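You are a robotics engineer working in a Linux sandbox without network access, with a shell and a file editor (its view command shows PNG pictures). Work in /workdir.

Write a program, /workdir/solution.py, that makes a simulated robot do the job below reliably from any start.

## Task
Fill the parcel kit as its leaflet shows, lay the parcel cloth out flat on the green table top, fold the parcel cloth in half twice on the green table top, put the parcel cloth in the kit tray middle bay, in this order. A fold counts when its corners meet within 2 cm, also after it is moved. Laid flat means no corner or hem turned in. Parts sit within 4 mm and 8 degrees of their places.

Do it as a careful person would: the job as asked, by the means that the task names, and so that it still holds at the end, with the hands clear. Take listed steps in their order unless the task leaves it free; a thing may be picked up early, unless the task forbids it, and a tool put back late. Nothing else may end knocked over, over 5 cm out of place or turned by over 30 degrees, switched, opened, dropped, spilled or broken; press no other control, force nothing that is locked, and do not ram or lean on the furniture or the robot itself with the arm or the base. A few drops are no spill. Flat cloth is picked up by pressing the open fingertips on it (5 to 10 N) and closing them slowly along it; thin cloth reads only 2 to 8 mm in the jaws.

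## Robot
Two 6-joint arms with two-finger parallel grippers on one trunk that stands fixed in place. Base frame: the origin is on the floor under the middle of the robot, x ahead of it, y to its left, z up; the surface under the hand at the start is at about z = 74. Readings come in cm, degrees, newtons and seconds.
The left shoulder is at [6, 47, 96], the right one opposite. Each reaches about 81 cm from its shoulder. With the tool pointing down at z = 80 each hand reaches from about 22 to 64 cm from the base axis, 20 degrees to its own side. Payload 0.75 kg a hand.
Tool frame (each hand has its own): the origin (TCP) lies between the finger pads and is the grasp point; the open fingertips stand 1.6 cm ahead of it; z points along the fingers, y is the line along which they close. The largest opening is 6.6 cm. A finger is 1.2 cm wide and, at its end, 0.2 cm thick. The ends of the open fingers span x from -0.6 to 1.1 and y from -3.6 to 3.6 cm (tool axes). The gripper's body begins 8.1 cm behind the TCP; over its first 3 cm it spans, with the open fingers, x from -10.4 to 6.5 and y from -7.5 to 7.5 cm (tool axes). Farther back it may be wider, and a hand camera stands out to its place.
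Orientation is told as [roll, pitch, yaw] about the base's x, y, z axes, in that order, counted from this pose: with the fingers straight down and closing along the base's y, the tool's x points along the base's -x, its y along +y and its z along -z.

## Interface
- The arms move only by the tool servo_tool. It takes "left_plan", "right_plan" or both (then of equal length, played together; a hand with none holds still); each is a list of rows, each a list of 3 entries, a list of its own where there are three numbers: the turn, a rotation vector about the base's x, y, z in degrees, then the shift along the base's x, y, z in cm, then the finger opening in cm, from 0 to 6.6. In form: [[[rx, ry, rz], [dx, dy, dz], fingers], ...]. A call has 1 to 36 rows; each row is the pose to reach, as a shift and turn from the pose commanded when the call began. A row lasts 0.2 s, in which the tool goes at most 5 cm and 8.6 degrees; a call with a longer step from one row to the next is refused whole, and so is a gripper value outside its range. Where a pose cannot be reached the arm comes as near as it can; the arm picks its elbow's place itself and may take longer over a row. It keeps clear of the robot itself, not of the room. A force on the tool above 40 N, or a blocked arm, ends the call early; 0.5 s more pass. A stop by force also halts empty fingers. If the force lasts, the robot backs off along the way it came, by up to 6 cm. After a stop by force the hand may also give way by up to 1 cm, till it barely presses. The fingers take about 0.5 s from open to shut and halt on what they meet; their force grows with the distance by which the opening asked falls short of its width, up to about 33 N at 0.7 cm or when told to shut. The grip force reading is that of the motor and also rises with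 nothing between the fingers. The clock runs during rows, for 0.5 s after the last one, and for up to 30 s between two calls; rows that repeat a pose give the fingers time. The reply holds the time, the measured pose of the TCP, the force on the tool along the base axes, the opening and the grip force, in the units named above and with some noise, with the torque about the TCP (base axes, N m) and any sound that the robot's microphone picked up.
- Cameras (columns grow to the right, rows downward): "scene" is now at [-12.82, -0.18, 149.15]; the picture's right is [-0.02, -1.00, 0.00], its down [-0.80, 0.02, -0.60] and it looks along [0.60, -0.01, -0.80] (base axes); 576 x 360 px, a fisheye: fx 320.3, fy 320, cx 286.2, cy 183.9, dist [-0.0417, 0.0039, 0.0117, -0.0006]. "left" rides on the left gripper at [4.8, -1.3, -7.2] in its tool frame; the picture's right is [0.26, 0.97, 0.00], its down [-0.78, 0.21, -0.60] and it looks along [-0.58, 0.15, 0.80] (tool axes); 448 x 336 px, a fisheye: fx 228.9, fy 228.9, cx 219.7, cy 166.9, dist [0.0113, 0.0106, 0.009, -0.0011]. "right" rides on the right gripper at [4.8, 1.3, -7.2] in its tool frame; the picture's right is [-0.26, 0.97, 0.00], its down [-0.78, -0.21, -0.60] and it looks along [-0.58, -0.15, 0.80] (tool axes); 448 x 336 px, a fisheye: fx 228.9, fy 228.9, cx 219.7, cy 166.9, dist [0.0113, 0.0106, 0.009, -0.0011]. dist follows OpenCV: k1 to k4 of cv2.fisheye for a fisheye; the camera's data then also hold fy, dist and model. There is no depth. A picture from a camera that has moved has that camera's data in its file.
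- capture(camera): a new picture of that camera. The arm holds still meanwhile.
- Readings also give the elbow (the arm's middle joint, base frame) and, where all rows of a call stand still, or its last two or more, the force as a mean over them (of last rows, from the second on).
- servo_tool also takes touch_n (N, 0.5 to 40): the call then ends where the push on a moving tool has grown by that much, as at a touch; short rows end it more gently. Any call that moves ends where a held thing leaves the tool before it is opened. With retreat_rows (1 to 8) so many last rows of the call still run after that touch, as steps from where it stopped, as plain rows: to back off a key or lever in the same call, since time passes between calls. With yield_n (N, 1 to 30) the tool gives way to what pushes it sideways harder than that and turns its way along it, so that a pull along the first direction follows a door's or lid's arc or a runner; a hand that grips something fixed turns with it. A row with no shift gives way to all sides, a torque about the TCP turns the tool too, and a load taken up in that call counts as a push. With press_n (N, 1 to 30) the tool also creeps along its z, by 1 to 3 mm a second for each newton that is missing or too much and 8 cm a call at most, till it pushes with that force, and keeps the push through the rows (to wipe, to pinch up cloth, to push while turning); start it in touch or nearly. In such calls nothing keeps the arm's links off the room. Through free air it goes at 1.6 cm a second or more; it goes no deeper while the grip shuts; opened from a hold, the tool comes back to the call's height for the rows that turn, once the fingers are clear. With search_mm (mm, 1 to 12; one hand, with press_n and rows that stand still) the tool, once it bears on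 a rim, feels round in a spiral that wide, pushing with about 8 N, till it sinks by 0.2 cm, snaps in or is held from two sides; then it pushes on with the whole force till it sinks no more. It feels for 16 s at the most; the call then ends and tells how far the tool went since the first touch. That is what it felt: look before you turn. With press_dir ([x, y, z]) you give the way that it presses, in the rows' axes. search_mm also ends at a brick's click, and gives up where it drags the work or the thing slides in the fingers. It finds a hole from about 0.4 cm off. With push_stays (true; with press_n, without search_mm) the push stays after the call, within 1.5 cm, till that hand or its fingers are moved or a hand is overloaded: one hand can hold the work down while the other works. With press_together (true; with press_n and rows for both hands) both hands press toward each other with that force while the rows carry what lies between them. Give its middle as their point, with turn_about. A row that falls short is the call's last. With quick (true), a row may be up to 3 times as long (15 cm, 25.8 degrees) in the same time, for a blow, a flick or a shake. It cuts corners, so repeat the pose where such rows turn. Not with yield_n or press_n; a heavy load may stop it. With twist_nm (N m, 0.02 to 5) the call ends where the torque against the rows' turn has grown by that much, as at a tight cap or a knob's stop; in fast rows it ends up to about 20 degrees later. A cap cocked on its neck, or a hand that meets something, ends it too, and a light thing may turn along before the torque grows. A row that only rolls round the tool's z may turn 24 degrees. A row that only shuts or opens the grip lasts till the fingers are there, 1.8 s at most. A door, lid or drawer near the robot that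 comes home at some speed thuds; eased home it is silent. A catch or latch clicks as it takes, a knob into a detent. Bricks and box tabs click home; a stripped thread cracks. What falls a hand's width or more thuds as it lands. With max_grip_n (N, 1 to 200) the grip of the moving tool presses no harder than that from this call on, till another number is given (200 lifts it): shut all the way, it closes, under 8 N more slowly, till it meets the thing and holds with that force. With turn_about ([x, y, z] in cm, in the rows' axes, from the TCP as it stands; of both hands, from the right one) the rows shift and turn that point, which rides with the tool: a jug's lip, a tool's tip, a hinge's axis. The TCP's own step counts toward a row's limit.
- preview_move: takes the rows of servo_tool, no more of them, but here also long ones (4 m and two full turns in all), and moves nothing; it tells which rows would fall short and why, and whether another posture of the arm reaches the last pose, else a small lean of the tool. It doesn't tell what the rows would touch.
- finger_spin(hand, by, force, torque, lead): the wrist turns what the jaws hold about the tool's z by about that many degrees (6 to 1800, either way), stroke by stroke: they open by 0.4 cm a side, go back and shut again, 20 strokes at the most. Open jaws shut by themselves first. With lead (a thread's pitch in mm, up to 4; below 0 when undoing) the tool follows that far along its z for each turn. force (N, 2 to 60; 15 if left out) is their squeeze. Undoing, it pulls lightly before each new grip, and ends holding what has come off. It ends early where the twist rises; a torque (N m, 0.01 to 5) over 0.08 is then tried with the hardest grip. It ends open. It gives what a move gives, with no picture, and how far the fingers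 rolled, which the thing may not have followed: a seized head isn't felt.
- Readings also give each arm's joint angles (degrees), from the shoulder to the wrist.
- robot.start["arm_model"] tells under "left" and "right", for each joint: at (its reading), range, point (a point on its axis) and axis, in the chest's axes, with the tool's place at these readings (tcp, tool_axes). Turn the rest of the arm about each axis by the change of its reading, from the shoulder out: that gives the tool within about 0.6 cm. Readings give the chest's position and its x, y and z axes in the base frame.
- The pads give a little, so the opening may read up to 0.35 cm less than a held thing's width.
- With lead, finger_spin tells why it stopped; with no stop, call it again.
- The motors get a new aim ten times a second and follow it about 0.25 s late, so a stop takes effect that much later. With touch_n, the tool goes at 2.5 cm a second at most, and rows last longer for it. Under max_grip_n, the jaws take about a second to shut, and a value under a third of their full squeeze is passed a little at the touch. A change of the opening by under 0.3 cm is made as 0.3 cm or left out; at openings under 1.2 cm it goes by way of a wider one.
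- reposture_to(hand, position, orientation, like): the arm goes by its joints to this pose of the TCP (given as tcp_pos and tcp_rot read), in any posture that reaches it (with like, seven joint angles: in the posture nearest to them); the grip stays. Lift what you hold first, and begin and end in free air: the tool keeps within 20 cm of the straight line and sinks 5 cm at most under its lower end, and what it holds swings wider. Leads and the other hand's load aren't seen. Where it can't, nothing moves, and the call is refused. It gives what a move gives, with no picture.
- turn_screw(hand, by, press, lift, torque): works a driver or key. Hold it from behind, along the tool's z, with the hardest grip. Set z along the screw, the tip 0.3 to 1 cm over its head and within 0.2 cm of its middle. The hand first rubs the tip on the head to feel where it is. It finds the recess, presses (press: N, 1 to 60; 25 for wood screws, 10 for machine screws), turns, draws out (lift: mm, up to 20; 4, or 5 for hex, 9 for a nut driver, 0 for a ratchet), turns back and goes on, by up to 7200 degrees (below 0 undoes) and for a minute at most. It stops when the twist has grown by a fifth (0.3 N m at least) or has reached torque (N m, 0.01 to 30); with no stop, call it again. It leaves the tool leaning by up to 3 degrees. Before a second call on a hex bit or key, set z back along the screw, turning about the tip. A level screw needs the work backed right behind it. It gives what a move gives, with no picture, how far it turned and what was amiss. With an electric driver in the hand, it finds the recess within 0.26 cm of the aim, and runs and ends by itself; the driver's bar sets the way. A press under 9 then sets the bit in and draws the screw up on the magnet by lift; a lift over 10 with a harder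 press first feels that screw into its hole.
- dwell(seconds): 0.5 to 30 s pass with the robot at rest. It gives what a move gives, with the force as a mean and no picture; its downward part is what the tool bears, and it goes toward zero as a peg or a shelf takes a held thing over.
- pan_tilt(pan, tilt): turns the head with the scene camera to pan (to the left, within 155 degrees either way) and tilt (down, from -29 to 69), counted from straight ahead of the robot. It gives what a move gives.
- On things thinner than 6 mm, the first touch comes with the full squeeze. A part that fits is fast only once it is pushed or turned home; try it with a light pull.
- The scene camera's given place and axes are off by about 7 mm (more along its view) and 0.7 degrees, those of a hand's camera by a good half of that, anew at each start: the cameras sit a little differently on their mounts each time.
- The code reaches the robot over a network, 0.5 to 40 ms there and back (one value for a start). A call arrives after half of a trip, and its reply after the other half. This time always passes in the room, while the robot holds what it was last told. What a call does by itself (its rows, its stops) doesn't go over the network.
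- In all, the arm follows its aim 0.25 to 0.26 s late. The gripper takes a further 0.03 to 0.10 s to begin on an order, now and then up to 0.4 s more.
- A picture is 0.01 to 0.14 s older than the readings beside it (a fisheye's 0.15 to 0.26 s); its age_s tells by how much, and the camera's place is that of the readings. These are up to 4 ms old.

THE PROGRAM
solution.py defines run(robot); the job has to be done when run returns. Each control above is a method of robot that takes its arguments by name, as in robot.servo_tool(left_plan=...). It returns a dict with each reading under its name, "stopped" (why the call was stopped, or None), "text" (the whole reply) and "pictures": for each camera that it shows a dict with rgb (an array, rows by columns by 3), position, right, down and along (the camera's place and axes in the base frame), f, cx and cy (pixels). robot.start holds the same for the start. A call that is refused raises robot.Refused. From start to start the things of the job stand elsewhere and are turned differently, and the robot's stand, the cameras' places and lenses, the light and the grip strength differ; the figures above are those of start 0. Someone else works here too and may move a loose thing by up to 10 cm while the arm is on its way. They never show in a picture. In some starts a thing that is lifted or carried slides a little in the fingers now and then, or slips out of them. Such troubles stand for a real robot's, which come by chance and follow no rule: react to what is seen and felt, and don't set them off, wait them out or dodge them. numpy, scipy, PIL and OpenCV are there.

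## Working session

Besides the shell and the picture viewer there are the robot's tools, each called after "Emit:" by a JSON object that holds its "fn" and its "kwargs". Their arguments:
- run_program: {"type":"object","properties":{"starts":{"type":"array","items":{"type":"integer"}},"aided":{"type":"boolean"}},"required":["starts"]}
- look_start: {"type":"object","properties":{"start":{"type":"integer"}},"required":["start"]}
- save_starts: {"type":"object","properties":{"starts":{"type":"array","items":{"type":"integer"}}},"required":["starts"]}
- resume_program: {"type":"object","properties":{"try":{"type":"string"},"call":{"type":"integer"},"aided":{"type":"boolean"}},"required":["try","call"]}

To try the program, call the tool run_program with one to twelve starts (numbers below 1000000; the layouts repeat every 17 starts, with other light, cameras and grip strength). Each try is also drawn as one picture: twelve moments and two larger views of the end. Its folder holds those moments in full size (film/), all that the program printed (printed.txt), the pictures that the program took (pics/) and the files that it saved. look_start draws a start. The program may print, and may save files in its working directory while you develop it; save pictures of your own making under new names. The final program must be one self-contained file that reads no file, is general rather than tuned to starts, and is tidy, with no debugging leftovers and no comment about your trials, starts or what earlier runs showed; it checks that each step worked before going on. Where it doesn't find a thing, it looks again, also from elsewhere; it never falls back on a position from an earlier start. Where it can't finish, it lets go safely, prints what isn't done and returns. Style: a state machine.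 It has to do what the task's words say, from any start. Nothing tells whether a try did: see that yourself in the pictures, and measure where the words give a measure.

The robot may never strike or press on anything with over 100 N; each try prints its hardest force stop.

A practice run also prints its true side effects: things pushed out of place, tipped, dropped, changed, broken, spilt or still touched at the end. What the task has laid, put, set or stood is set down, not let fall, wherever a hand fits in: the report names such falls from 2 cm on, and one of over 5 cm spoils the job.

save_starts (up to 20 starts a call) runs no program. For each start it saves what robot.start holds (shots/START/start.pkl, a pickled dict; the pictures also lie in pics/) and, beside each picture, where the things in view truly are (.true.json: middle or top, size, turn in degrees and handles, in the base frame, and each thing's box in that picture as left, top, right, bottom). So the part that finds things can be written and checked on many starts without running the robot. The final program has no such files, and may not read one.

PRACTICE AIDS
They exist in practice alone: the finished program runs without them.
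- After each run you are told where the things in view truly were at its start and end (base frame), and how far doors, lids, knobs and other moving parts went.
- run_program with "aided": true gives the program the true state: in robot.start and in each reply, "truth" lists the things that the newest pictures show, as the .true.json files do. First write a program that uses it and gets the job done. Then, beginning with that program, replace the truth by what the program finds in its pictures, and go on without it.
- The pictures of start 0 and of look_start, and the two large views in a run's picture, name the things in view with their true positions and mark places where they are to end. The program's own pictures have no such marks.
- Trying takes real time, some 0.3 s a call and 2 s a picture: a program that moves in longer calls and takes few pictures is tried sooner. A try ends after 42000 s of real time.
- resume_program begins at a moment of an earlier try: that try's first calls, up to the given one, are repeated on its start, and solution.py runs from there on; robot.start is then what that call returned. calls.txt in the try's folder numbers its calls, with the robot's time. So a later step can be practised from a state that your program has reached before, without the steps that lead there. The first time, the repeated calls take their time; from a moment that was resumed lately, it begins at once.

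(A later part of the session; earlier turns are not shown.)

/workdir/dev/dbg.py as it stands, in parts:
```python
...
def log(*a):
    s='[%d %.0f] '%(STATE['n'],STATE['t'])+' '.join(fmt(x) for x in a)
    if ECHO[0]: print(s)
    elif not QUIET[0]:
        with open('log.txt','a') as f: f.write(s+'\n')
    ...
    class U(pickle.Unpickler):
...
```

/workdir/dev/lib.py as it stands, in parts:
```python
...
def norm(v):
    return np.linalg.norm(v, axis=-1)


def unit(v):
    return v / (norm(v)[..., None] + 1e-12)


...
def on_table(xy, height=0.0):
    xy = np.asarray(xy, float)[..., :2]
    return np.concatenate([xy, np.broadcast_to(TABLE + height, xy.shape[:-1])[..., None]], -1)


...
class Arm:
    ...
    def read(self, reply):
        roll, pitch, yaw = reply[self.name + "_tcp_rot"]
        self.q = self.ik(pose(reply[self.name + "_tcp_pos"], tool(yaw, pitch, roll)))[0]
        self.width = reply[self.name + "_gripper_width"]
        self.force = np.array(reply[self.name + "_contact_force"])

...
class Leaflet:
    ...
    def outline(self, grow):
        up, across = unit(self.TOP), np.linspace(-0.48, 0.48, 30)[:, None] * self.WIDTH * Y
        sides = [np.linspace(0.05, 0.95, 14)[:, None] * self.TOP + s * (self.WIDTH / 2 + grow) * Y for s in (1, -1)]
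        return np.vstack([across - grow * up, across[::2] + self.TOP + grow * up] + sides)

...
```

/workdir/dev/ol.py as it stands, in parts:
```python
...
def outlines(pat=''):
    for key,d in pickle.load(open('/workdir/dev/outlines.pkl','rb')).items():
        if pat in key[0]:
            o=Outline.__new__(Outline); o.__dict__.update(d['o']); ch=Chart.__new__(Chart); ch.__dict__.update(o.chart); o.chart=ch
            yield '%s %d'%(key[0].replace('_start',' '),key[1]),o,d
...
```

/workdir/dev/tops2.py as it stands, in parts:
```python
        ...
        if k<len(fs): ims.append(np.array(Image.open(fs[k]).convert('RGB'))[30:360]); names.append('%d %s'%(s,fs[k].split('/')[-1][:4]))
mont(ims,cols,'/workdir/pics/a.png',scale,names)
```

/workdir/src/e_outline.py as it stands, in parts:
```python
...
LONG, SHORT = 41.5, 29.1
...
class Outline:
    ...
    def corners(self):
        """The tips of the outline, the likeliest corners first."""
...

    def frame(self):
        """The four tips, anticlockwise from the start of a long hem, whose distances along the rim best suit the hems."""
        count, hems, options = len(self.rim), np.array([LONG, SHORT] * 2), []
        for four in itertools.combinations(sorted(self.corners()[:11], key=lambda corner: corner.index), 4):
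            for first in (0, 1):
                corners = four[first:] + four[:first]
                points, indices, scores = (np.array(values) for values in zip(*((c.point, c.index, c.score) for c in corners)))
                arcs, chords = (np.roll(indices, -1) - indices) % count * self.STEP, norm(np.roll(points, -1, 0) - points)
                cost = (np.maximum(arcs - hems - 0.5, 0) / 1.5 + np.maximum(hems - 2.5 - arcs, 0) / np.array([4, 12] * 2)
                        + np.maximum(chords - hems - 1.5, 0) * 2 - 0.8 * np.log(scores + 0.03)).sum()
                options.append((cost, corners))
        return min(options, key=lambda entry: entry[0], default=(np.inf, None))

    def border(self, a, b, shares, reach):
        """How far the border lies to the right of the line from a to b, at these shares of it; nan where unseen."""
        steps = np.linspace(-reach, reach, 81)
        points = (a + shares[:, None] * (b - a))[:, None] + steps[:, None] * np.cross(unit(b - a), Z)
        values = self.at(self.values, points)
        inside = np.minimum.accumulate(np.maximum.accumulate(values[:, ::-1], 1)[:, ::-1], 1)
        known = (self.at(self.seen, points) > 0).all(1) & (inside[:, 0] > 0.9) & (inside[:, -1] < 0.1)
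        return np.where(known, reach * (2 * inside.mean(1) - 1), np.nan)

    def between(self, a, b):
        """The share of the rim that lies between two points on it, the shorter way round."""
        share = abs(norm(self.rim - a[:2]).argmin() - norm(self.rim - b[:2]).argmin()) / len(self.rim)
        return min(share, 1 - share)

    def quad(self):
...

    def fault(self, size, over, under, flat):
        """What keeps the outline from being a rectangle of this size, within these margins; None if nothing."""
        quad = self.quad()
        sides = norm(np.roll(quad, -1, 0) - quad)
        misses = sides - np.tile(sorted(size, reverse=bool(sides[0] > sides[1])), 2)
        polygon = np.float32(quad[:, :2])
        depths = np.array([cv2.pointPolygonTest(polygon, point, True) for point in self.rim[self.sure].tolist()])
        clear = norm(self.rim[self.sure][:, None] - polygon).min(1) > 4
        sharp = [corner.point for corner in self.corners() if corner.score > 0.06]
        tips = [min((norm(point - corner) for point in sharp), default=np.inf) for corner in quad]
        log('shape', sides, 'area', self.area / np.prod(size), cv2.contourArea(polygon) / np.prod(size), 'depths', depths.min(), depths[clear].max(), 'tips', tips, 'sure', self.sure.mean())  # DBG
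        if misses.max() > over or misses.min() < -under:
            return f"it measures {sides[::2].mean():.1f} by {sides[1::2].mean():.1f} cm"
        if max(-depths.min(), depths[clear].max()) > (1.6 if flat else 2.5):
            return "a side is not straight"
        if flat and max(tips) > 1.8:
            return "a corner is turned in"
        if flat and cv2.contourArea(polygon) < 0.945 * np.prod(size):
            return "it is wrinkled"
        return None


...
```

```bash
cd /workdir; for s in 87 88 89 90 91 92 93 94 95 96 97 98; do echo "== $s"; grep -E "XP VARIANT|XP (before|taken|folded|packet|stowed|s-before) |STATE (fold|stow|slide|check)|lifted" runs/022_start$s/log.txt | awk '/STATE fold /{f=1} f||/VARIANT/' | sed -e 's/ CHECKPOINT.*//' -e 's/ mean .*tool/ tool/' | cut -c1-210 | head -16; done 2>&1 | head -120
```

```text
== 87
[74 190] XP VARIANT A {'opening': 5.5, 'span': 33, 'trace': 1}
[255 546] STATE fold
[263 566] lifted 0 ((left 5.50 0.87) (right 5.50 0.22))
[275 589] STATE fold over
[280 598] XP before spread 40.4 (3d 40.4) rel ((0.10 19.90 0.20) (-1.30 19.20 0.20) (0.90 -20.50 0.10) (0.20 -18.50 0.40)) mean [29.46 13.56]
[285 608] lifted 0 ((left 4.60 0.00) (right 4.60 0.29))
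[295 627] lifted 1 ((left 5.10 0.00))
[305 646] lifted 2 ((left 5.60 0.00))
[315 666] lifted 3 ((left 6.10 0.00))
[333 708] STATE fold over
[337 716] XP before spread 40.1 (3d 40.1) rel ((-0.10 19.70 0.20) (-1.50 19.10 0.20) (1.40 -20.30 0.10) (0.20 -18.50 0.30)) mean [29.68 13.56]
[342 726] lifted 0 ((left 4.60 0.00) (right 4.60 0.65))
[352 746] lifted 1 ((left 5.10 0.00))
[362 766] lifted 2 ((left 5.60 0.00))
[372 786] lifted 3 ((left 6.10 0.00))
== 88
[81 237] XP VARIANT A {'opening': 5.5, 'span': 35.5, 'trace': 1}
[244 584] STATE fold
[252 608] lifted 0 ((left 5.50 0.25) (right 5.50 0.27))
[264 628] STATE fold over
[268 635] XP before spread 42.2 (3d 42.2) rel ((-0.70 21.10 0.10) (0.20 19.90 0.10) (2.40 -21.00 0.10) (-2.00 -19.90 0.20)) mean [30.8  13.84]
[273 645] lifted 0 ((left 4.60 0.21) (right 4.60 0.40))
[283 664] lifted 1 ((left 5.10 0.23))
[293 683] lifted 2 ((left 5.60 0.21))
[294 683] XP taken spread 41.4 (3d 41.4) rel ((-1.50 19.20 0.10) (-0.50 18.10 0.10) (4.00 -21.80 0.10) (-1.90 -15.60 2.90)) tool ((l 3 (0.30 0.00 -1.00))) (0.21 0.40)
[300 696] XP folded spread 11.6 (3d 11.7) rel ((-2.70 2.80 0.10) (-1.50 1.00 0.10) (4.80 -6.00 1.70) (-0.60 2.20 1.70)) mean [29.03  4.93]
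[313 728] STATE stow
[314 728] STATE slide
[316 734] XP before slide spread 12.6 (3d 12.6) rel ((-2.60 2.10 0.10) (-1.20 0.30 0.10) (5.40 -6.50 1.40) (-1.60 4.00 1.30)) mean [28.41  5.21]
[335 762] STATE stow
[336 762] STATE slide
[338 766] XP before slide spread 5.5 (3d 6.0) rel ((-0.90 1.70 0.10) (-2.00 -0.30 0.10) (1.60 -3.20 2.60) (1.20 1.80 1.30)) mean [ 65.2  -35.03]
== 89
[81 230] XP VARIANT B {'opening': 4.6, 'span': 33, 'trace': 1, 'fold y': (5, 3), 'hold': -5}
[177 447] STATE fold
[185 468] lifted 0 ((left 4.60 0.23) (right 4.60 0.23))
[197 488] STATE fold over
[207 512] lifted 0 ((left 6.20 0.30) (right 6.20 0.34))
[215 532] XP folded spread 4.9 (3d 4.9) rel ((-2.20 -1.40 0.10) (-0.60 0.50 0.10) (2.00 0.90 0.10) (0.80 -0.10 0.40)) mean [48.95 -8.74]
[220 540] STATE stow
[221 540] STATE slide
[223 547] XP before slide spread 4.9 (3d 4.9) rel ((-2.20 -1.40 0.10) (-0.60 0.50 0.10) (2.00 0.90 0.10) (0.80 -0.10 0.40)) mean [48.95 -8.74]
[237 574] STATE stow
[240 579] XP s-before spread 4.8 (3d 4.8) rel ((-2.30 -1.20 0.10) (-0.50 0.50 0.10) (2.10 0.80 0.10) (0.70 -0.10 0.50)) mean [ 77.7 -58.7]
[245 589] lifted 0 ((right 5.50 0.76))
[254 602] STATE check
[256 605] XP stowed spread 3.8 (3d 3.8) rel ((-1.80 -0.90 0.50) (-0.00 0.80 0.50) (1.70 0.50 0.60) (0.20 -0.40 1.00)) mean [ 49.13 -59.72]
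== 90
[84 251] XP VARIANT A {'opening': 5.5, 'span': 33, 'trace': 1}
[191 444] STATE fold
[199 466] lifted 0 ((left 5.50 2.93) (right 5.50 0.95))
[214 488] STATE fold over
[223 511] lifted 0 ((left 4.40 0.23) (right 4.40 0.15))
[261 576] lifted 0 ((left 4.40 0.15) (right 4.40 0.23))
[286 636] lifted 0 ((left 4.40 0.38) (right 4.40 0.30))
== 91
[78 220] XP VARIANT B {'opening': 5.5, 'span': 33, 'trace': 1, 'fold y': (5, 3), 'hold': -5}
== 92
[85 255] XP VARIANT A {'opening': 4.6, 'span': 35.5, 'trace': 1}
[149 379] STATE fold
[157 397] lifted 0 ((left 4.60 0.24) (right 4.60 0.22))
[169 417] STATE fold over
[174 427] XP before spread 41.7 (3d 41.7) rel ((0.40 20.70 0.70) (1.10 20.20 0.10) (-0.40 -20.90 0.10) (-1.10 -20.00 0.30)) mean [30.02 14.73]
[179 437] lifted 0 ((left 4.60 0.86) (right 4.60 0.24))
[180 437] XP taken spread 38.0 (3d 38.1) rel ((0.10 19.10 0.70) (0.80 18.60 0.10) (0.20 -18.80 1.70) (-1.00 -18.90 3.70)) tool ((l 2 (1.20 -0.30 0.00)) (l 3 (1.30 -0.40 -2.30))) (0.86 0.24)
[186 450] XP folded spread 17.3 (3d 17.7) rel ((-3.40 2.90 0.30) (-2.70 2.30 0.10) (8.80 -9.10 4.20) (-2.70 3.80 0.70)) mean [30.    4.18]
[197 477] STATE stow
[198 477] STATE slide
[200 482] XP before slide spread 17.4 (3d 17.8) rel ((-3.40 3.00 0.30) (-2.80 2.30 0.10) (8.90 -9.10 4.10) (-2.70 3.90 0.60)) mean [29.9   4.06]
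[216 510] STATE stow
[219 513] XP s-before spread 16.7 (3d 16.9) rel ((3.20 2.90 0.20) (2.30 2.50 0.10) (-9.60 -7.60 3.10) (4.00 2.10 0.50)) mean [ 66.56 -31.4 ]
[225 525] lifted 0 ((right 5.50 0.36))
[234 538] STATE check
[236 541] XP stowed spread 17.2 (3d 17.2) rel ((3.80 2.40 1.90) (3.80 2.10 0.50) (-10.70 -6.80 1.20) (3.00 2.30 1.50)) mean [ 42.13 -34.01]
== 93
[80 233] XP VARIANT A {'opening': 4.6, 'span': 33, 'trace': 1}
[262 575] STATE fold
[271 592] lifted 0 ((left 4.60 0.20) (right 4.60 0.23))
[283 612] STATE fold over
[288 622] XP before spread 43.2 (3d 43.2) rel ((2.60 -21.60 0.30) (-1.00 -19.90 0.10) (-1.10 21.50 0.30) (-0.60 20.10 0.10)) mean [30.74 12.99]
[293 632] lifted 0 ((left 4.60 0.20) (right 4.60 0.36))
[303 651] lifted 1 ((left 5.10 0.23))
[313 672] lifted 2 ((left 5.60 0.22))
[314 672] XP taken spread 41.7 (3d 41.7) rel ((3.90 -21.60 1.90) (1.10 -16.70 2.00) (-3.10 19.50 0.20) (-1.80 18.80 0.10)) tool ((l 0 (-3.10 -5.00 1.60)) (l 1 (-0.50 -0.00 0.50))) (0.22 0.36)
[320 686] XP folded spread 15.8 (3d 15.8) rel ((7.70 -6.80 0.50) (-0.20 0.50 2.50) (-4.40 3.40 0.20) (-3.10 2.90 0.10)) mean [28.54  3.89]
[331 707] STATE stow
[332 707] STATE slide
[334 714] XP before slide spread 15.7 (3d 15.7) rel ((8.00 -7.70 0.50) (-1.40 3.40 1.70) (-4.10 2.40 0.10) (-2.60 1.90 0.10)) mean [28.03  5.04]
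[352 745] STATE stow
[355 749] XP s-before spread 15.9 (3d 16.0) rel ((-9.00 -6.80 0.80) (3.70 0.90 1.70) (3.00 3.60 0.10) (2.30 2.30 0.10)) mean [ 71.37 -37.98]
[360 759] lifted 0 ((right 5.50 0.34))
== 94
[81 234] XP VARIANT B {'opening': 4.6, 'span': 35.5, 'trace': 1, 'fold y': (5, 3), 'hold': -5}
[168 420] STATE fold
[176 439] lifted 0 ((left 4.60 0.20) (right 4.60 0.22))
[188 460] STATE fold over
[197 483] lifted 0 ((left 6.20 0.74) (right 6.20 1.01))
[205 503] XP folded spread 5.4 (3d 5.5) rel ((-3.70 -0.10 0.10) (0.30 1.50 0.10) (1.60 -0.70 0.40) (1.70 -0.70 0.60)) mean [48.5 -9.3]
[210 511] STATE stow
[211 511] STATE slide
[213 519] XP before slide spread 5.4 (3d 5.5) rel ((-3.70 -0.10 0.10) (0.30 1.50 0.10) (1.60 -0.70 0.40) (1.70 -0.70 0.60)) mean [48.5 -9.3]
[230 548] STATE stow
[231 548] STATE slide
[233 551] XP before slide spread 5.4 (3d 5.4) rel ((-3.50 1.10 0.10) (0.80 1.30 0.10) (1.30 -1.20 0.60) (1.30 -1.30 0.80)) mean [ 73.95 -49.54]
[246 567] STATE stow
[247 567] STATE slide
[249 571] XP before slide spread 5.4 (3d 5.4) rel ((-3.50 1.10 0.10) (0.90 1.30 0.10) (1.40 -1.20 0.60) (1.30 -1.30 0.80)) mean [ 73.9  -49.64]
[262 587] STATE stow
== 95
[87 247] XP VARIANT A {'opening': 4.6, 'span': 33, 'trace': 1}
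[173 402] STATE fold
[182 420] lifted 0 ((left 4.60 0.24) (right 4.60 0.19))
[194 440] STATE fold over
[199 449] XP before spread 41.7 (3d 41.7) rel ((2.00 21.10 0.60) (-1.00 19.50 1.00) (-1.80 -20.50 0.10) (0.80 -20.10 0.60)) mean [30.61 13.73]
[204 459] lifted 0 ((left 4.60 0.24) (right 4.60 0.22))
[214 475] lifted 1 ((right 5.10 0.19))
[224 492] lifted 2 ((right 5.60 0.19))
[225 492] XP taken spread 33.5 (3d 33.6) rel ((1.60 16.40 0.40) (-1.10 14.90 1.00) (-3.80 -16.60 3.60) (3.30 -14.60 0.30)) tool ((l 2 (1.00 0.10 -1.40)) (l 3 (-4.20 2.10 4.60))) (0.26 0.19)
[231 505] XP folded spread 13.4 (3d 13.5) rel ((1.20 -0.00 0.20) (-1.40 -1.80 1.00) (-6.60 1.30 1.80) (6.80 0.50 0.10)) mean [35.07  3.34]
```

```bash
cd /workdir; grep -h "dragged" runs/022_start9[1-4]/log.txt | cut -c1-170 | head -24; sed -n '/^class Arm/,$p' src/a_base.py | grep -n "def " ; grep -n "def lowest_tip" -A8 src/a_base.py; grep -n "def tool" -A6 src/a_base.py
```

```text
[92 245] dragged (([-0.07 -0.15  0.21] [ 5.8 -8.4 -1. ] 8.00) ([ 0.25 -0.42  0.12] [ 1.  -0.8  5.2] 0.00))
[93 248] dragged (([-0.01 -0.04  0.2 ] [ 5.1 -6.2 -0.5] 4.00) ([ 0.25 -0.27  0.13] [5.7 3.2 1.6] 0.00))
[94 250] dragged (([-0.02 -0.01  0.2 ] [ 4.  -4.5  0.7] 4.00) ([ 0.36 -0.2   0.12] [5.8 4.6 1.4] 0.00))
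[95 251] dragged (([0.03 0.02 0.24] [ 3.9 -5.6 -0.6] 4.00) ([ 0.21 -0.04  0.02] [-3.1 -6.6  5.3] 20.00))
[100 280] dragged (([-0.03 -0.02  0.28] [ 5.3 -8.1  0.2] 4.00) ([ 0.31 -0.19 -0.16] [7.4 3.3 0.8] 0.00))
[101 282] dragged (([-0.06 -0.03  0.28] [ 4.4 -5.6 -1. ] 4.00) ([ 0.32 -0.17 -0.13] [6.  4.2 2.9] 0.00))
[102 284] dragged (([0.15 0.04 0.31] [ 4.3 -4.9 -1.5] 4.00) ([ 0.27 -0.03 -0.06] [6.5 5.9 0.5] 0.00))
[103 286] dragged (([ 0.04 -0.02  0.35] [ 3.9 -3.7 -3.9] 4.00) ([0.16 0.02 0.01] [ 4.8  4.8 -0.1] 0.00))
[203 489] dragged (([-0.3   0.38  0.08] [-10.   -8.6   8.1] 8.00))
[204 491] dragged (([-0.44  0.48 -0.06] [-9.8 -5.7  6.8] 12.00))
[205 493] dragged (([-0.32  0.5  -0.19] [-9.6 -6.6  7.4] 16.00))
[206 495] dragged (([-0.32  0.84 -0.25] [-9.4 -3.1  8.3] 16.00))
[207 497] dragged (([-0.13  0.76 -0.29] [-10.1  -3.3   6.9] 12.00))
[208 499] dragged (([-0.07  0.61 -0.26] [8.2 4.1 0.7] 8.00))
[209 501] dragged (([ 0.02  0.54 -0.24] [11.1  3.2  1.8] 4.00))
[100 260] dragged (([-0.03 -0.16  0.24] [ 5.4 -7.7 -0.7] 8.00) ([ 0.43 -0.22  0.09] [7.  4.1 2.7] 0.00))
[101 262] dragged (([-0.02 -0.1   0.22] [ 5.  -5.8 -1.7] 8.00) ([ 0.49 -0.15  0.12] [7.6 4.8 2.5] 0.00))
[102 264] dragged (([0.02 0.06 0.22] [ 3.5 -3.2 -3.4] 8.00) ([ 0.46 -0.    0.16] [5.7 4.9 2.7] 0.00))
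[103 266] dragged (([0.03 0.04 0.25] [ 3.2 -2.6 -2.3] 4.00) ([0.35 0.07 0.21] [4.4 2.9 3. ] 0.00))
[338 723] dragged (([-0.64  0.42  0.38] [ 6.1 10.7  2.4] 4.00))
[339 725] dragged (([-0.34  0.27  0.33] [-4.2 -0.8  4.7] 4.00))
[340 727] dragged (([-0.34  0.35  0.26] [-9.5 -5.2  4.3] 12.00))
[341 729] dragged (([-0.32  0.39  0.17] [-9.2 -4.2  5.7] 20.00))
[342 731] dragged (([-0.18  0.46  0.16] [-5.5 -1.3  3.8] 24.00))
8:    def __init__(self, name, start):
34:    def read(self, reply):
41:    def joints(self):
45:    def tcp(self):
48:    def chain(self, q):
57:    def fk(self, q):
60:    def ik(self, T):
76:    def balls(self, T, opening):
86:    def hand(self, T):
91:    def line(self, A, B, step=3.0):
97:    def sweep(self, a, b):
104:    def weight(self, q):
117:    def pressing(self, q, force):
122:    def commands(self, path):
140:    def learn(self, moved):
161:    def resync(self):
166:    def distrust(self):
171:def nudged(T, by):
175:def eased(rows):
181:def camera_pose(picture):
135:def lowest_tip(poses, opening=0.0):
136-    return apply(poses, mesh((-0.6, 1.1), (-opening / 2, opening / 2), [TIP]))[..., 2].min(-1)
137-
138-
139-def backed(poses, distance):
140-    return poses @ pose(-distance * Z)
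141-
142-
143-class Arm:
100:def tool(yaw, pitch=0.0, roll=0.0):
101-    """Tool orientation; a positive pitch raises the hand camera's side."""
102-    return turn(2, yaw) @ turn(1, pitch) @ turn(0, roll) @ DOWN
103-
104-
105-def swing(a, b):
106-    """The shortest rotation that takes direction a to direction b."""
```

```bash
cd /workdir; cat dev/ol.py dev/t56.py; cat dev/t49.py; cat dev/fake.py | head -80; grep -n "def track" -A42 src/e_find.py
```

```text
# the collected outlines: for key,o,d in outlines()
import sys,pickle; sys.path.insert(0,'/workdir/dev')
import dbg; dbg.QUIET[0]=True
from lib import *
def outlines(pat=''):
    for key,d in pickle.load(open('/workdir/dev/outlines.pkl','rb')).items():
        if pat in key[0]:
            o=Outline.__new__(Outline); o.__dict__.update(d['o']); ch=Chart.__new__(Chart); ch.__dict__.update(o.chart); o.chart=ch
            yield '%s %d'%(key[0].replace('_start',' '),key[1]),o,d
RR=np.array([(-14.6,20.6),(14.6,20.6),(14.6,-20.6),(-14.6,-20.6)])
def errors(C):
    best=None; C=C[:,:2]
    for M in (RR,RR*(1,-1)):
        for drop in (None,0,1,2,3):
            k=[i for i in range(4) if i!=drop]; a=M[k]-M[k].mean(0); b=C[k]-C[k].mean(0)
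            t=np.arctan2((a[:,0]*b[:,1]-a[:,1]*b[:,0]).sum(),(a*b).sum()); Q=np.array([[np.cos(t),-np.sin(t)],[np.sin(t),np.cos(t)]])
            d=((M-M[k].mean(0))@Q.T+C[k].mean(0)-C)@Q*np.sign(M); s=np.minimum(norm(d),1.2).sum()
            if best is None or s<best[0]: best=(s,d)
    return best[1]
from ol import *
for key,o,d in outlines():
    if not eval(sys.argv[1]): continue
    cost,F=o.frame()
    if F is None: print(key,'none'); continue
    C=d['C'][:,:2]; ks=[norm(C-c.point[:2]).argmin() for c in F]; n=len(o.rim)
    idx=[norm(o.rim-c).argmin() for c in C]
    area=np.sum(o.rim[:,0]*np.roll(o.rim[:,1],-1)-o.rim[:,1]*np.roll(o.rim[:,0],-1))
    print(key,d['after'][:4],'%.2f'%d['open'],'cost %.1f'%cost,' '.join('c%d~%3.1f(%2.0f)'%(k,norm(C[k]-c.point[:2]),100*c.score) for k,c in zip(ks,F)),'| arcs',' '.join('%.0f'%((F[(i+1)%4].index-F[i].index)%n*.2) for i in range(4)),'| true',' '.join('%.0f'%((idx[j]-idx[i])%n*.2) for i,j in ((0,3),(3,2),(2,1),(1,0))),'gap',' '.join('%.1f'%norm(o.rim-c).min() for c in C),'ccw' if area>0 else 'cw')
# the new cloth states on the kinematic stand-in with a drawn cloth
exec(open('/workdir/dev/t22.py').read().split('for s in eval')[0])
for s in eval(sys.argv[1]):
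    job=fake.make(G,s); R=job.rig.robot; c=job.cloth; print('==',s,'front',job.finder.front,'board %.1f wall %.1f leaflet end'%(c.board,c.wall),apply(job.finder.leaflet.T,[[0,-21,0]])[0,:2],flush=True)
    c.hands.stretch=lambda p:36.8
    f=job.finder.front; least=f+(1.3 if f<20 else 2.5); near=np.clip(c.board-SHORT-4.4,least,max(23,least))
    if 'heap' in sys.argv:
        t=next(t for t in R.truth if t['name']=='parcel cloth'); P=np.array(t['corners']+t['own_corners'])[:,:2]; R.poly=cv2.convexHull(np.float32(P))[:,0]
        step(job,'inspect'); print(step(job,'draw out'),got('draw way',lambda a:(a[1],a[3])),got('dragged',lambda a:[round(b[2]) for b in a[1]])); L.clear()
        if c.bared is not None:
            a,b=c.bared; R.poly=np.array([a+(-2,2,0),b+(-2,-2,0),b+(20,0,0),b+(27,10,0),a+(17,-6,0)]); step(job,'inspect'); print(step(job,'spread'),got('lay',lambda a:(a[1:8],tilts(a[8])))); L.clear()
    for kind in [k for k in 'AB' if k in sys.argv]:
        dbg.V.clear(); dbg.V.update({'fold y':max(5,c.wall+24)+np.array([0,-1.5]),'hold':-5} if kind=='B' else {}); c.folds=c.slides=0; c.rounds=1
        Rz=turn(2,float(s%5-2)*1.5); R.poly=rect(on_table((near+SHORT/2,9.3)),Rz@X*SHORT,Rz@Y*LONG); c.expect(R.poly.mean(0),X*SHORT,Y*LONG); c.tail=X; c.pinched=R.poly; c.spans=[36]
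        c.smoothed=True; step(job,'inspect'); print(' ',kind,step(job,'fold'),got('fold way',lambda a:(a[2],a[3])),end=' '); t=[a[2] for a in L if a[0]=='fold way'][-1]; L.clear()
        R.poly=rect(on_table(t)+(SHORT/4-.4)*X,15*X,42.3*Y); step(job,'inspect')
        if kind=='B': c.fold_over,keep=(lambda:'no'),c.fold_over; job.STATES['again']=lambda j:c.fold_again(); print(step(job,'again'),got('fold again way',lambda a:(a[2],a[3],tilts(a[4])))); c.fold_over=keep
        else: print(step(job,'fold over'),got('fold over way',lambda a:(a[2],a[3],tilts(a[4]))))
        L.clear()
        if c.folds!=2: continue
        R.poly=rect(on_table(c.expected.mean(0)),15.6*np.cross(Z,c.closed),21*c.closed); step(job,'inspect')
        print('   ',step(job,'stow')[:12],step(job,'slide'),got('slide way',lambda a:(a[1],a[4],a[6],np.int32(a[5]).tolist())),got('dragged',lambda a:round(a[1][0][2])),end=' '); L.clear()
        if not c.slides: print(); continue
        R.poly=rect(on_table(c.expected.mean(0)),15.6*np.cross(Z,c.closed),21*c.closed); step(job,'inspect')
        print(step(job,'stow'),got('packet',lambda a:a[1:]),got('stow way',lambda a:(a[2],tilts(a[3]))),step(job,'check')[:12]); L.clear()
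# kinematic stand-in for the robot, to catch coding errors
import sys,pickle,json; sys.path.insert(0,'/workdir/dev')
import dbg; dbg.ECHO[0]=True
import numpy as np
def make(G,s,filled=True):
    import t11
    for k in ('Rig','Finder','Kit','View','LEAFLET','Heap','Chart'): setattr(t11,k,G[k])
    rig,f,kit=t11.build(s); start=rig.robot.start
    truth=json.load(open(f'/workdir/shots/{s}/pics/000_scene.true.json'))['things']
    from scipy.spatial.transform import Rotation as Ro
    class Fake:
        class Refused(Exception): pass
        def __init__(s): s.start=start; s.T={a.name:a.park.copy() for a in rig.arms}; s.w={a.name:6.6 for a in rig.arms}; s.t=0
        def reply(s,**k):
            r=dict(time=s.t,stopped=None,text='',truth=truth,**k)
            for n,T in s.T.items():
                r[n+'_tcp_pos']=T[:3,3].tolist(); r[n+'_tcp_rot']=Ro.from_matrix(T[:3,:3]@G['DOWN']).as_euler('xyz',True).tolist(); r[n+'_gripper_width']=max(s.w[n],.45); r[n+'_contact_force']=[0,0,0]
            return r
        def servo_tool(s,left_plan=None,right_plan=None,**o):
            for n,p in (('left',left_plan),('right',right_plan)):
                if p:
                    assert len(p)<=36
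                    a=np.array([[0]*6]+[r[0]+r[1] for r in p]); d=np.diff(a,axis=0); assert G['norm'](d[:,3:]).max()<5.01 and G['norm'](d[:,:3]).max()<8.7
                    s.T[n]=G['pose'](s.T[n][:3,3]+p[-1][1],G['rot'](p[-1][0])@s.T[n][:3,:3]); s.w[n]=p[-1][2]
            s.t+=.5+.2*len(left_plan or right_plan); return s.reply()
        def capture(s,camera):
            p=dict(start['pictures'][camera])
            if getattr(s,'poly',None) is not None:
                import cv2
                h,w=p['rgb'].shape[:2]; a=getattr(rig,camera,None); F=a.tcp@a.mount if a else G['camera_pose'](p)
                uv=np.stack(np.meshgrid(np.arange(w),np.arange(h)),-1).reshape(-1,1,2).astype(np.float64)
                d=cv2.fisheye.undistortPoints(uv,np.array([[p['f'],0,p['cx']],[0,p['fy'],p['cy']],[0,0,1]]),np.array(p['dist'],float))[:,0]
                d=np.c_[d,np.ones(len(d))]@F[:3,:3].T; P=F[:3,3]+d*((74.15-F[2,3])/np.minimum(d[:,2],-1e-3))[:,None]
                m=np.zeros((2000,2000),np.uint8); cv2.fillPoly(m,[np.int32((np.array(s.poly)[:,:2]+(0,100))*10)],1)
                c=np.clip(np.int32((P[:,:2]+(0,100))*10),0,1999); ins=m[c[:,1],c[:,0]].reshape(h,w,1)
                p['rgb']=np.uint8(np.where(ins,(215,205,180),(85,125,95)))
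                if a:
                    v=G['View'](p,F); [v.hide(G['apply'](a.tcp,x)) for x in G['finger_points'](a.width,(1.6,-5,-7))]; p['rgb'][v.hidden>0]=(40,40,36)
            return s.reply(pictures={camera:p})
        def pan_tilt(s,**k): return s.reply()
        def dwell(s,**k): return s.reply()
    rig.robot=Fake()
    for a in rig.arms: a.command=a.park.copy(); a.trail[:]=0; a.learn=lambda m:None
    job=G['Job'].__new__(G['Job']); job.__init__(rig.robot); job.rig,job.finder,job.kit=rig,f,kit; job.cloth=G['Cloth'](rig,f); f.front=max(17.9,f.tray.T[0,3]-17); f.overview=lambda: None; f.follow=lambda *a: None; rig.robot.truth=truth
    for a in rig.arms+[None]: rig.picture(a)
    while kit.slot and filled:
        sl=kit.slot; t=next(t for t in rig.things if t.shape is not None and getattr(t.shape,'name','')==sl.shape.name and not t.placed); t.T,t.placed,sl.thing=sl.T,True,t
    return job
if __name__=='__main__':
    G={'__name__':'x'}; exec(compile(open('/workdir/solution.py').read(),'/workdir/solution.py','exec'),G)
    for s in eval(sys.argv[1]):
        job=make(G,s); print('==',s,job.STATES[sys.argv[2] if len(sys.argv)>2 else 'finish'](job))
241:    def track(self, thing, views, fit=True):
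242-        """Finds a loose part again, near its last place or some way off; tells whether it did."""
243-        shape, lying = thing.shape, not thing.standing
244-        here = shape.rate(views, thing.T[None])[0]
245-        found = self.candidates(thing, views, around(thing.middle, 1.2, 0.2), (lying,)) if fit else []
246-        if not fit and here > 0.3:
247-            return True
248-        if not found or found[0][0] < 0.5:
249-            wide = self.candidates(thing, views, around(thing.middle, 13, 0.35), (False, True))
250-            found = [entry for entry in wide if entry[0] > max(0.5, here + 0.3)] or found
251-        log('track', shape.name, here, [(round(float(s), 2), pos(T)[:2].round(1).tolist(), T[2, 2].round()) for s, T in found])  # DBG
252-        if not found or found[0][0] < 0.25:
253-            return False
254-        self.refine(thing, views, found[0][1])
255-        return True
256-
257-    def refresh(self, view):
258-        """Follows the loose parts that this view shows not to be at their places any more."""
259-        for thing in self.loose(self.parts):
260-            if thing.T is not None:
261-                value, weight = thing.shape.score(view, pos(thing.T)[None], thing.T[None, :3, 2])
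262-                if weight[0] > 0.6 and value[0] < 0.1:
263-                    self.track(thing, [view], fit=False)
264-
265-
266-def largest(mask, closing):
267-    """The largest patch of a mask, without holes."""
268-    mask = cv2.morphologyEx(np.uint8(mask), cv2.MORPH_CLOSE, np.ones((closing, closing)))
269-    outlines = cv2.findContours(mask, cv2.RETR_EXTERNAL, cv2.CHAIN_APPROX_NONE)[0]
270-    filled = np.zeros_like(mask)
271-    if outlines:
272-        cv2.drawContours(filled, [max(outlines, key=cv2.contourArea)], 0, 1, -1)
273-    return filled > 0
274-
275-
```

```bash
cd /workdir; python3 - <<'EOF'
import re
p='src/e_outline.py'; s=open(p).read()
a=s.index('    def frame(self):'); b=s.index('    def border(self')
s=s[:a]+'''    def frame(self):
        """The four places along the rim, anticlockwise from the start of a long hem, that best suit the cloth's corners.

        Gives what speaks against them, their indices and their scores as corners.
        """
        scores = np.zeros(len(self.rim))
        for corner in self.corners():
            scores[corner.index] = corner.score
        indices = np.flatnonzero((scores > 0) | (np.arange(len(scores)) % 15 == 0))
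        arcs = (indices - indices[:, None]) % len(self.rim) * self.STEP
        chords = norm(self.rim[indices] - self.rim[indices, None])
        long, short = (np.maximum(arcs - hem - over, 0) / 1.5 + np.maximum(hem - 2.5 - arcs, 0) / pleats
                       + 2 * np.maximum(chords - hem - 1.5, 0) - 0.8 * np.log(scores[indices] + 0.03)
                       for hem, over, pleats in ((LONG, 2, 4), (SHORT, 0.5, 12)))
        halves = np.where((0 < arcs[..., None]) & (arcs[..., None] < arcs[:, None]), long[..., None] + short, np.inf)
        costs = halves.min(1) + halves.min(1).T
        a, c = np.unravel_index(costs.argmin(), costs.shape)
        four = indices[[a, halves[a, :, c].argmin(), c, halves[c, :, a].argmin()]]
        return costs.min(), four, scores[four]

    def foothold(self, index, inset):
        """The point nearest to a place on the rim that lies so far inside the outline."""
        depths = cv2.distanceTransform(np.pad(np.uint8(self.mask), 1), cv2.DIST_L2, 5)[1:-1, 1:-1] * self.STEP
        points = self.chart.xy[depths >= min(inset + self.STEP / 2, depths.max())]
        return on_table(points[norm(points - self.rim[index % len(self.rim)]).argmin()])

'''+s[b:]
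s=s.replace('''    def fault(self, size''','''    def chamfers(self, quad):
        """How much is missing of each corner, along its diagonal."""
        inward = unit(unit(np.roll(quad, 1, 0) - quad) + unit(np.roll(quad, -1, 0) - quad))
        return ((on_table(self.rim)[:, None] - quad) * inward).sum(-1).min(0)

    def fault(self, size''')
open(p,'w').write(s)
EOF
python3 dev/build.py; cat > dev/t56.py <<'EOF'
from ol import *
for key,o,d in outlines():
    if not eval(sys.argv[1]): continue
    cost,F,S=o.frame()
    C=d['C'][:,:2]; ks=[norm(C-o.rim[i]).argmin() for i in F]; n=len(o.rim)
    idx=[norm(o.rim-c).argmin() for c in C]
    print(key,d['after'][:4],'%.2f'%d['open'],'cost %.1f'%cost,' '.join('c%d~%3.1f(%2.0f)'%(k,norm(C[k]-o.rim[i]),100*s) for k,i,s in zip(ks,F,S)),'| arcs',' '.join('%.0f'%((F[(i+1)%4]-F[i])%n*.2) for i in range(4)),'| true',' '.join('%.0f'%((idx[j]-idx[i])%n*.2) for i,j in ((0,3),(3,2),(2,1),(1,0))),'gap',' '.join('%.1f'%norm(o.rim-c).min() for c in C))
EOF
cd dev; python3 t56.py "d['after'].startswith('draw') or d['open']<0.9 and '022' in key"
```

```text
022 87 81 clea 0.31 cost 10.1 c3~0.3(67) c2~3.1(52) c1~0.3(49) c3~3.4( 0) | arcs 25 19 39 3 | true 22 22 22 21 gap 0.3 0.3 1.4 0.3
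022 87 102 draw 0.59 cost 16.3 c2~0.2(67) c0~0.3( 7) c0~11.4( 0) c3~0.4(37) | arcs 57 31 44 31 | true 75 31 26 30 gap 0.3 0.6 0.2 0.4
022 88 88 clea 0.35 cost 9.1 c3~0.1(62) c2~0.2(61) c2~1.3( 0) c0~0.3(27) | arcs 31 1 37 27 | true 27 31 17 21 gap 0.3 0.1 0.2 0.1
022 88 103 draw 0.63 cost 5.9 c2~0.1(90) c1~3.3( 3) c0~0.6(14) c3~0.3(13) | arcs 37 23 41 29 | true 42 28 32 28 gap 0.3 1.9 0.1 0.2
022 89 88 clea 0.32 cost 11.1 c3~0.5(12) c2~8.6( 4) c1~0.2(13) c3~0.7( 0) | arcs 40 16 38 1 | true 21 29 27 18 gap 0.7 0.1 0.4 0.5
022 89 138 spre 0.77 cost 5.6 c2~0.2(67) c1~0.6(48) c0~1.4( 3) c3~0.6(15) | arcs 44 17 40 28 | true 39 28 44 17 gap 1.2 0.6 0.2 0.3
022 90 97 clea 0.27 cost 12.0 c3~0.3(79) c2~2.4(54) c1~1.5( 4) c3~1.0( 0) | arcs 26 20 37 1 | true 19 24 23 18 gap 0.1 1.1 0.9 0.3
022 90 118 draw 0.63 cost 6.7 c0~6.5( 0) c3~0.3(71) c2~0.4( 7) c1~0.4(53) | arcs 44 30 39 31 | true 37 29 39 38 gap 0.4 0.4 0.1 0.3
022 91 85 clea 0.30 cost 11.1 c3~0.3(58) c2~0.4(59) c2~1.1( 0) c0~4.4( 4) | arcs 30 1 41 14 | true 20 30 16 20 gap 0.3 0.1 0.4 0.3
022 91 100 draw 0.71 cost 42.1 c2~0.3(68) c1~17.1(13) c0~8.6( 0) c3~0.3(31) | arcs 79 44 48 31 | true 38 31 40 92 gap 0.3 0.1 0.3 0.2
022 91 131 spre 0.86 cost 30.5 c2~0.3(69) c1~11.8(18) c0~12.1( 7) c3~7.7( 0) | arcs 53 38 51 40 | true 41 32 42 68 gap 0.8 1.3 0.3 0.2
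022 91 156 spre 0.37 cost 7.4 c1~9.6( 0) c3~10.4(19) c0~4.8(10) c2~0.3(62) | arcs 42 10 43 28 | true 8 31 44 40 gap 1.0 6.0 0.3 3.1
022 91 189 spre 0.58 cost 39.4 c2~2.0( 4) c1~0.5(41) c1~15.6(25) c0~20.2( 0) | arcs 50 58 57 31 | true 83 167 49 92 gap 0.7 0.5 1.6 0.8
022 91 213 rega 0.28 cost 12.5 c1~3.2( 0) c2~9.2(33) c0~0.6( 4) c1~4.1(42) | arcs 29 17 36 1 | true 54 23 47 44 gap 0.6 0.2 0.0 0.5
022 91 240 spre 0.42 cost 11.0 c0~0.6( 0) c1~1.8(27) c2~15.9( 5) c0~0.8(54) | arcs 31 24 38 0 | true 80 87 49 64 gap 0.6 0.8 0.1 0.4
022 92 92 clea 0.32 cost 12.1 c0~0.5( 0) c2~6.8( 0) c2~3.4(41) c0~0.4(10) | arcs 39 10 36 0 | true 23 23 22 17 gap 0.4 0.2 1.9 0.5
022 92 108 draw 0.69 cost 6.3 c2~0.1(75) c1~2.6( 0) c0~0.3(31) c3~0.3(46) | arcs 41 15 40 31 | true 40 31 38 18 gap 0.3 0.7 0.1 0.3
022 93 93 clea 0.34 cost 11.3 c3~0.3(48) c2~9.6( 0) c1~7.0( 0) c3~9.3(12) | arcs 39 3 38 11 | true 24 26 23 17 gap 0.3 0.4 2.4 0.1
022 93 114 draw 0.71 cost 11.4 c2~0.4(58) c1~0.5(15) c0~6.7( 1) c3~0.9( 0) | arcs 43 33 45 31 | true 57 30 43 22 gap 0.3 0.4 0.4 0.1
022 93 139 spre 0.60 cost 7.4 c0~19.7( 0) c1~0.6(27) c3~0.3(44) c2~0.3(38) | arcs 42 23 31 29 | true 43 31 71 105 gap 2.1 0.6 0.3 0.3
022 93 176 spre 0.74 cost 11.3 c2~0.6(36) c1~15.0( 0) c0~12.0( 0) c3~0.2(15) | arcs 45 30 47 28 | true 34 29 61 26 gap 0.6 0.1 0.4 0.2
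022 93 210 spre 0.89 cost 5.0 c0~1.1(15) c3~0.5(60) c2~2.2(35) c1~1.9(19) | arcs 41 27 45 28 | true 42 27 43 30 gap 0.8 0.1 2.0 0.4
022 94 88 clea 0.28 cost 11.9 c3~1.8( 0) c1~0.9( 0) c1~2.3(10) c3~0.1(51) | arcs 39 3 38 2 | true 19 24 17 21 gap 0.1 0.8 1.1 0.1
022 94 103 draw 0.68 cost 6.5 c2~0.4(49) c1~2.6(15) c0~0.4( 5) c3~0.2(39) | arcs 40 20 38 31 | true 38 31 37 23 gap 0.2 0.6 0.3 0.2
022 94 127 spre 0.80 cost 5.5 c2~0.2(57) c1~0.6(57) c0~4.8( 3) c3~0.6( 8) | arcs 42 21 40 30 | true 36 29 43 26 gap 0.6 0.4 0.2 0.2
022 95 94 clea 0.34 cost 10.8 c2~1.2(56) c0~4.7(24) c0~0.4( 9) c2~9.1( 0) | arcs 32 5 40 11 | true 22 27 20 18 gap 0.4 0.5 0.9 0.3
022 95 109 draw 0.61 cost 6.9 c2~0.1(84) c1~3.8( 0) c0~0.4(21) c3~0.3(51) | arcs 39 16 38 31 | true 37 31 35 21 gap 0.4 0.8 0.1 0.2
022 95 144 spre 0.80 cost 8.6 c2~0.2(73) c1~1.3(10) c0~9.7( 0) c3~1.1( 6) | arcs 44 31 44 29 | true 53 31 43 22 gap 1.3 0.7 0.2 0.5
022 96 91 clea 0.31 cost 11.1 c3~0.3(68) c2~0.4(64) c2~0.5( 0) c0~5.2( 7) | arcs 28 0 40 17 | true 23 28 13 20 gap 0.3 1.0 0.4 0.3
022 96 106 draw 0.58 cost 6.5 c2~0.2(58) c1~3.5(16) c0~0.6(11) c3~0.5(53) | arcs 33 20 39 31 | true 39 31 29 24 gap 0.6 0.8 0.2 0.5
022 97 84 clea 0.33 cost 11.6 c2~1.6(43) c0~5.5(38) c0~0.5( 5) c2~8.3( 0) | arcs 30 5 41 10 | true 23 26 19 17 gap 0.4 0.9 1.2 0.1
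022 97 100 draw 0.67 cost 5.6 c2~0.3(63) c1~1.7( 1) c0~0.3(40) c3~0.3(34) | arcs 40 18 41 30 | true 41 31 38 19 gap 0.3 0.7 0.3 0.2
022 97 128 spre 0.85 cost 4.5 c2~0.2(86) c1~1.5(12) c0~0.7(50) c3~0.2(56) | arcs 44 19 42 31 | true 42 31 43 20 gap 0.7 0.6 0.2 0.2
022 98 97 clea 0.32 cost 12.0 c2~3.3(42) c0~5.0(33) c0~1.1( 1) c2~5.5( 0) | arcs 32 4 40 7 | true 22 22 20 19 gap 0.3 0.4 2.6 0.2
022 98 112 draw 0.53 cost 7.9 c2~0.2(75) c1~6.3( 1) c0~5.1( 4) c3~0.6(19) | arcs 39 7 41 29 | true 36 29 29 22 gap 0.4 0.3 0.0 0.3
022 98 144 spre 0.74 cost 6.7 c2~1.0(12) c1~2.6(46) c0~5.1(17) c3~1.7( 7) | arcs 38 27 34 28 | true 28 30 35 35 gap 0.9 0.5 0.9 0.3
022 98 176 spre 0.86 cost 5.5 c2~0.7( 3) c1~1.6(15) c0~0.4(36) c3~0.4(30) | arcs 39 24 42 29 | true 42 29 40 24 gap 0.4 1.2 0.7 0.4
022 98 213 spre 0.79 cost 5.8 c2~0.2(64) c1~1.6( 4) c0~2.0( 3) c3~0.9(26) | arcs 40 25 40 30 | true 38 30 42 24 gap 1.5 0.4 0.1 0.6
022 98 238 spre 0.87 cost 4.9 c2~0.7(60) c1~1.6(39) c0~1.5( 8) c3~1.3(16) | arcs 38 30 40 30 | true 41 28 39 29 gap 1.5 0.5 0.7 0.5
022 98 264 spre 0.89 cost 4.9 c2~0.8( 3) c1~0.6(23) c0~1.5(25) c3~1.0(48) | arcs 40 30 40 29 | true 42 28 40 28 gap 1.1 0.5 0.6 0.7
```

```bash
cd /workdir/dev; cat > t57.py <<'EOF'
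# outlines with frame and footholds drawn on the top pictures
from ol import *
from PIL import Image
import glob
ims=[]
for key,o,d in outlines():
    if not eval(sys.argv[1]): continue
    r,s,n=key.split(); fs=glob.glob(f'/workdir/runs/{r}_start{s}/dbg/*_top.jpg'); f=min(fs,key=lambda f:abs(int(f.split('/')[-1][:4])-int(n)))
    im=np.array(Image.open(f)); m=o.middle; H=27; st=H/195; U=lambda p:(int(round((m[1]+H-p[1])/st)),int(round((m[0]+H-p[0])/st)))
    cost,F,S=o.frame()
    for k,(i,sc) in enumerate(zip(F,S)):
        cv2.circle(im,U(o.rim[i]),5,(255,0,255),1); p=o.foothold(i+(-1)**k*int((1.6 if sc>.2 else 2.8)/.2),1.6); cv2.circle(im,U(p),3,(0,0,0),-1)
    cv2.putText(im,key,(5,15),0,.45,(255,255,255),1); ims.append(im)
c=int(sys.argv[2]); ims+=[ims[0]*0]*(-len(ims)%c)
Image.fromarray(np.vstack([np.hstack(ims[k:k+c]) for k in range(0,len(ims),c)])).save('/workdir/pics/a.png')
EOF
python3 t57.py "d['after'].startswith('draw') and key.split()[1] in '88 92 94 95 96 97 98 93'" 4
```

```text
(no output)
```

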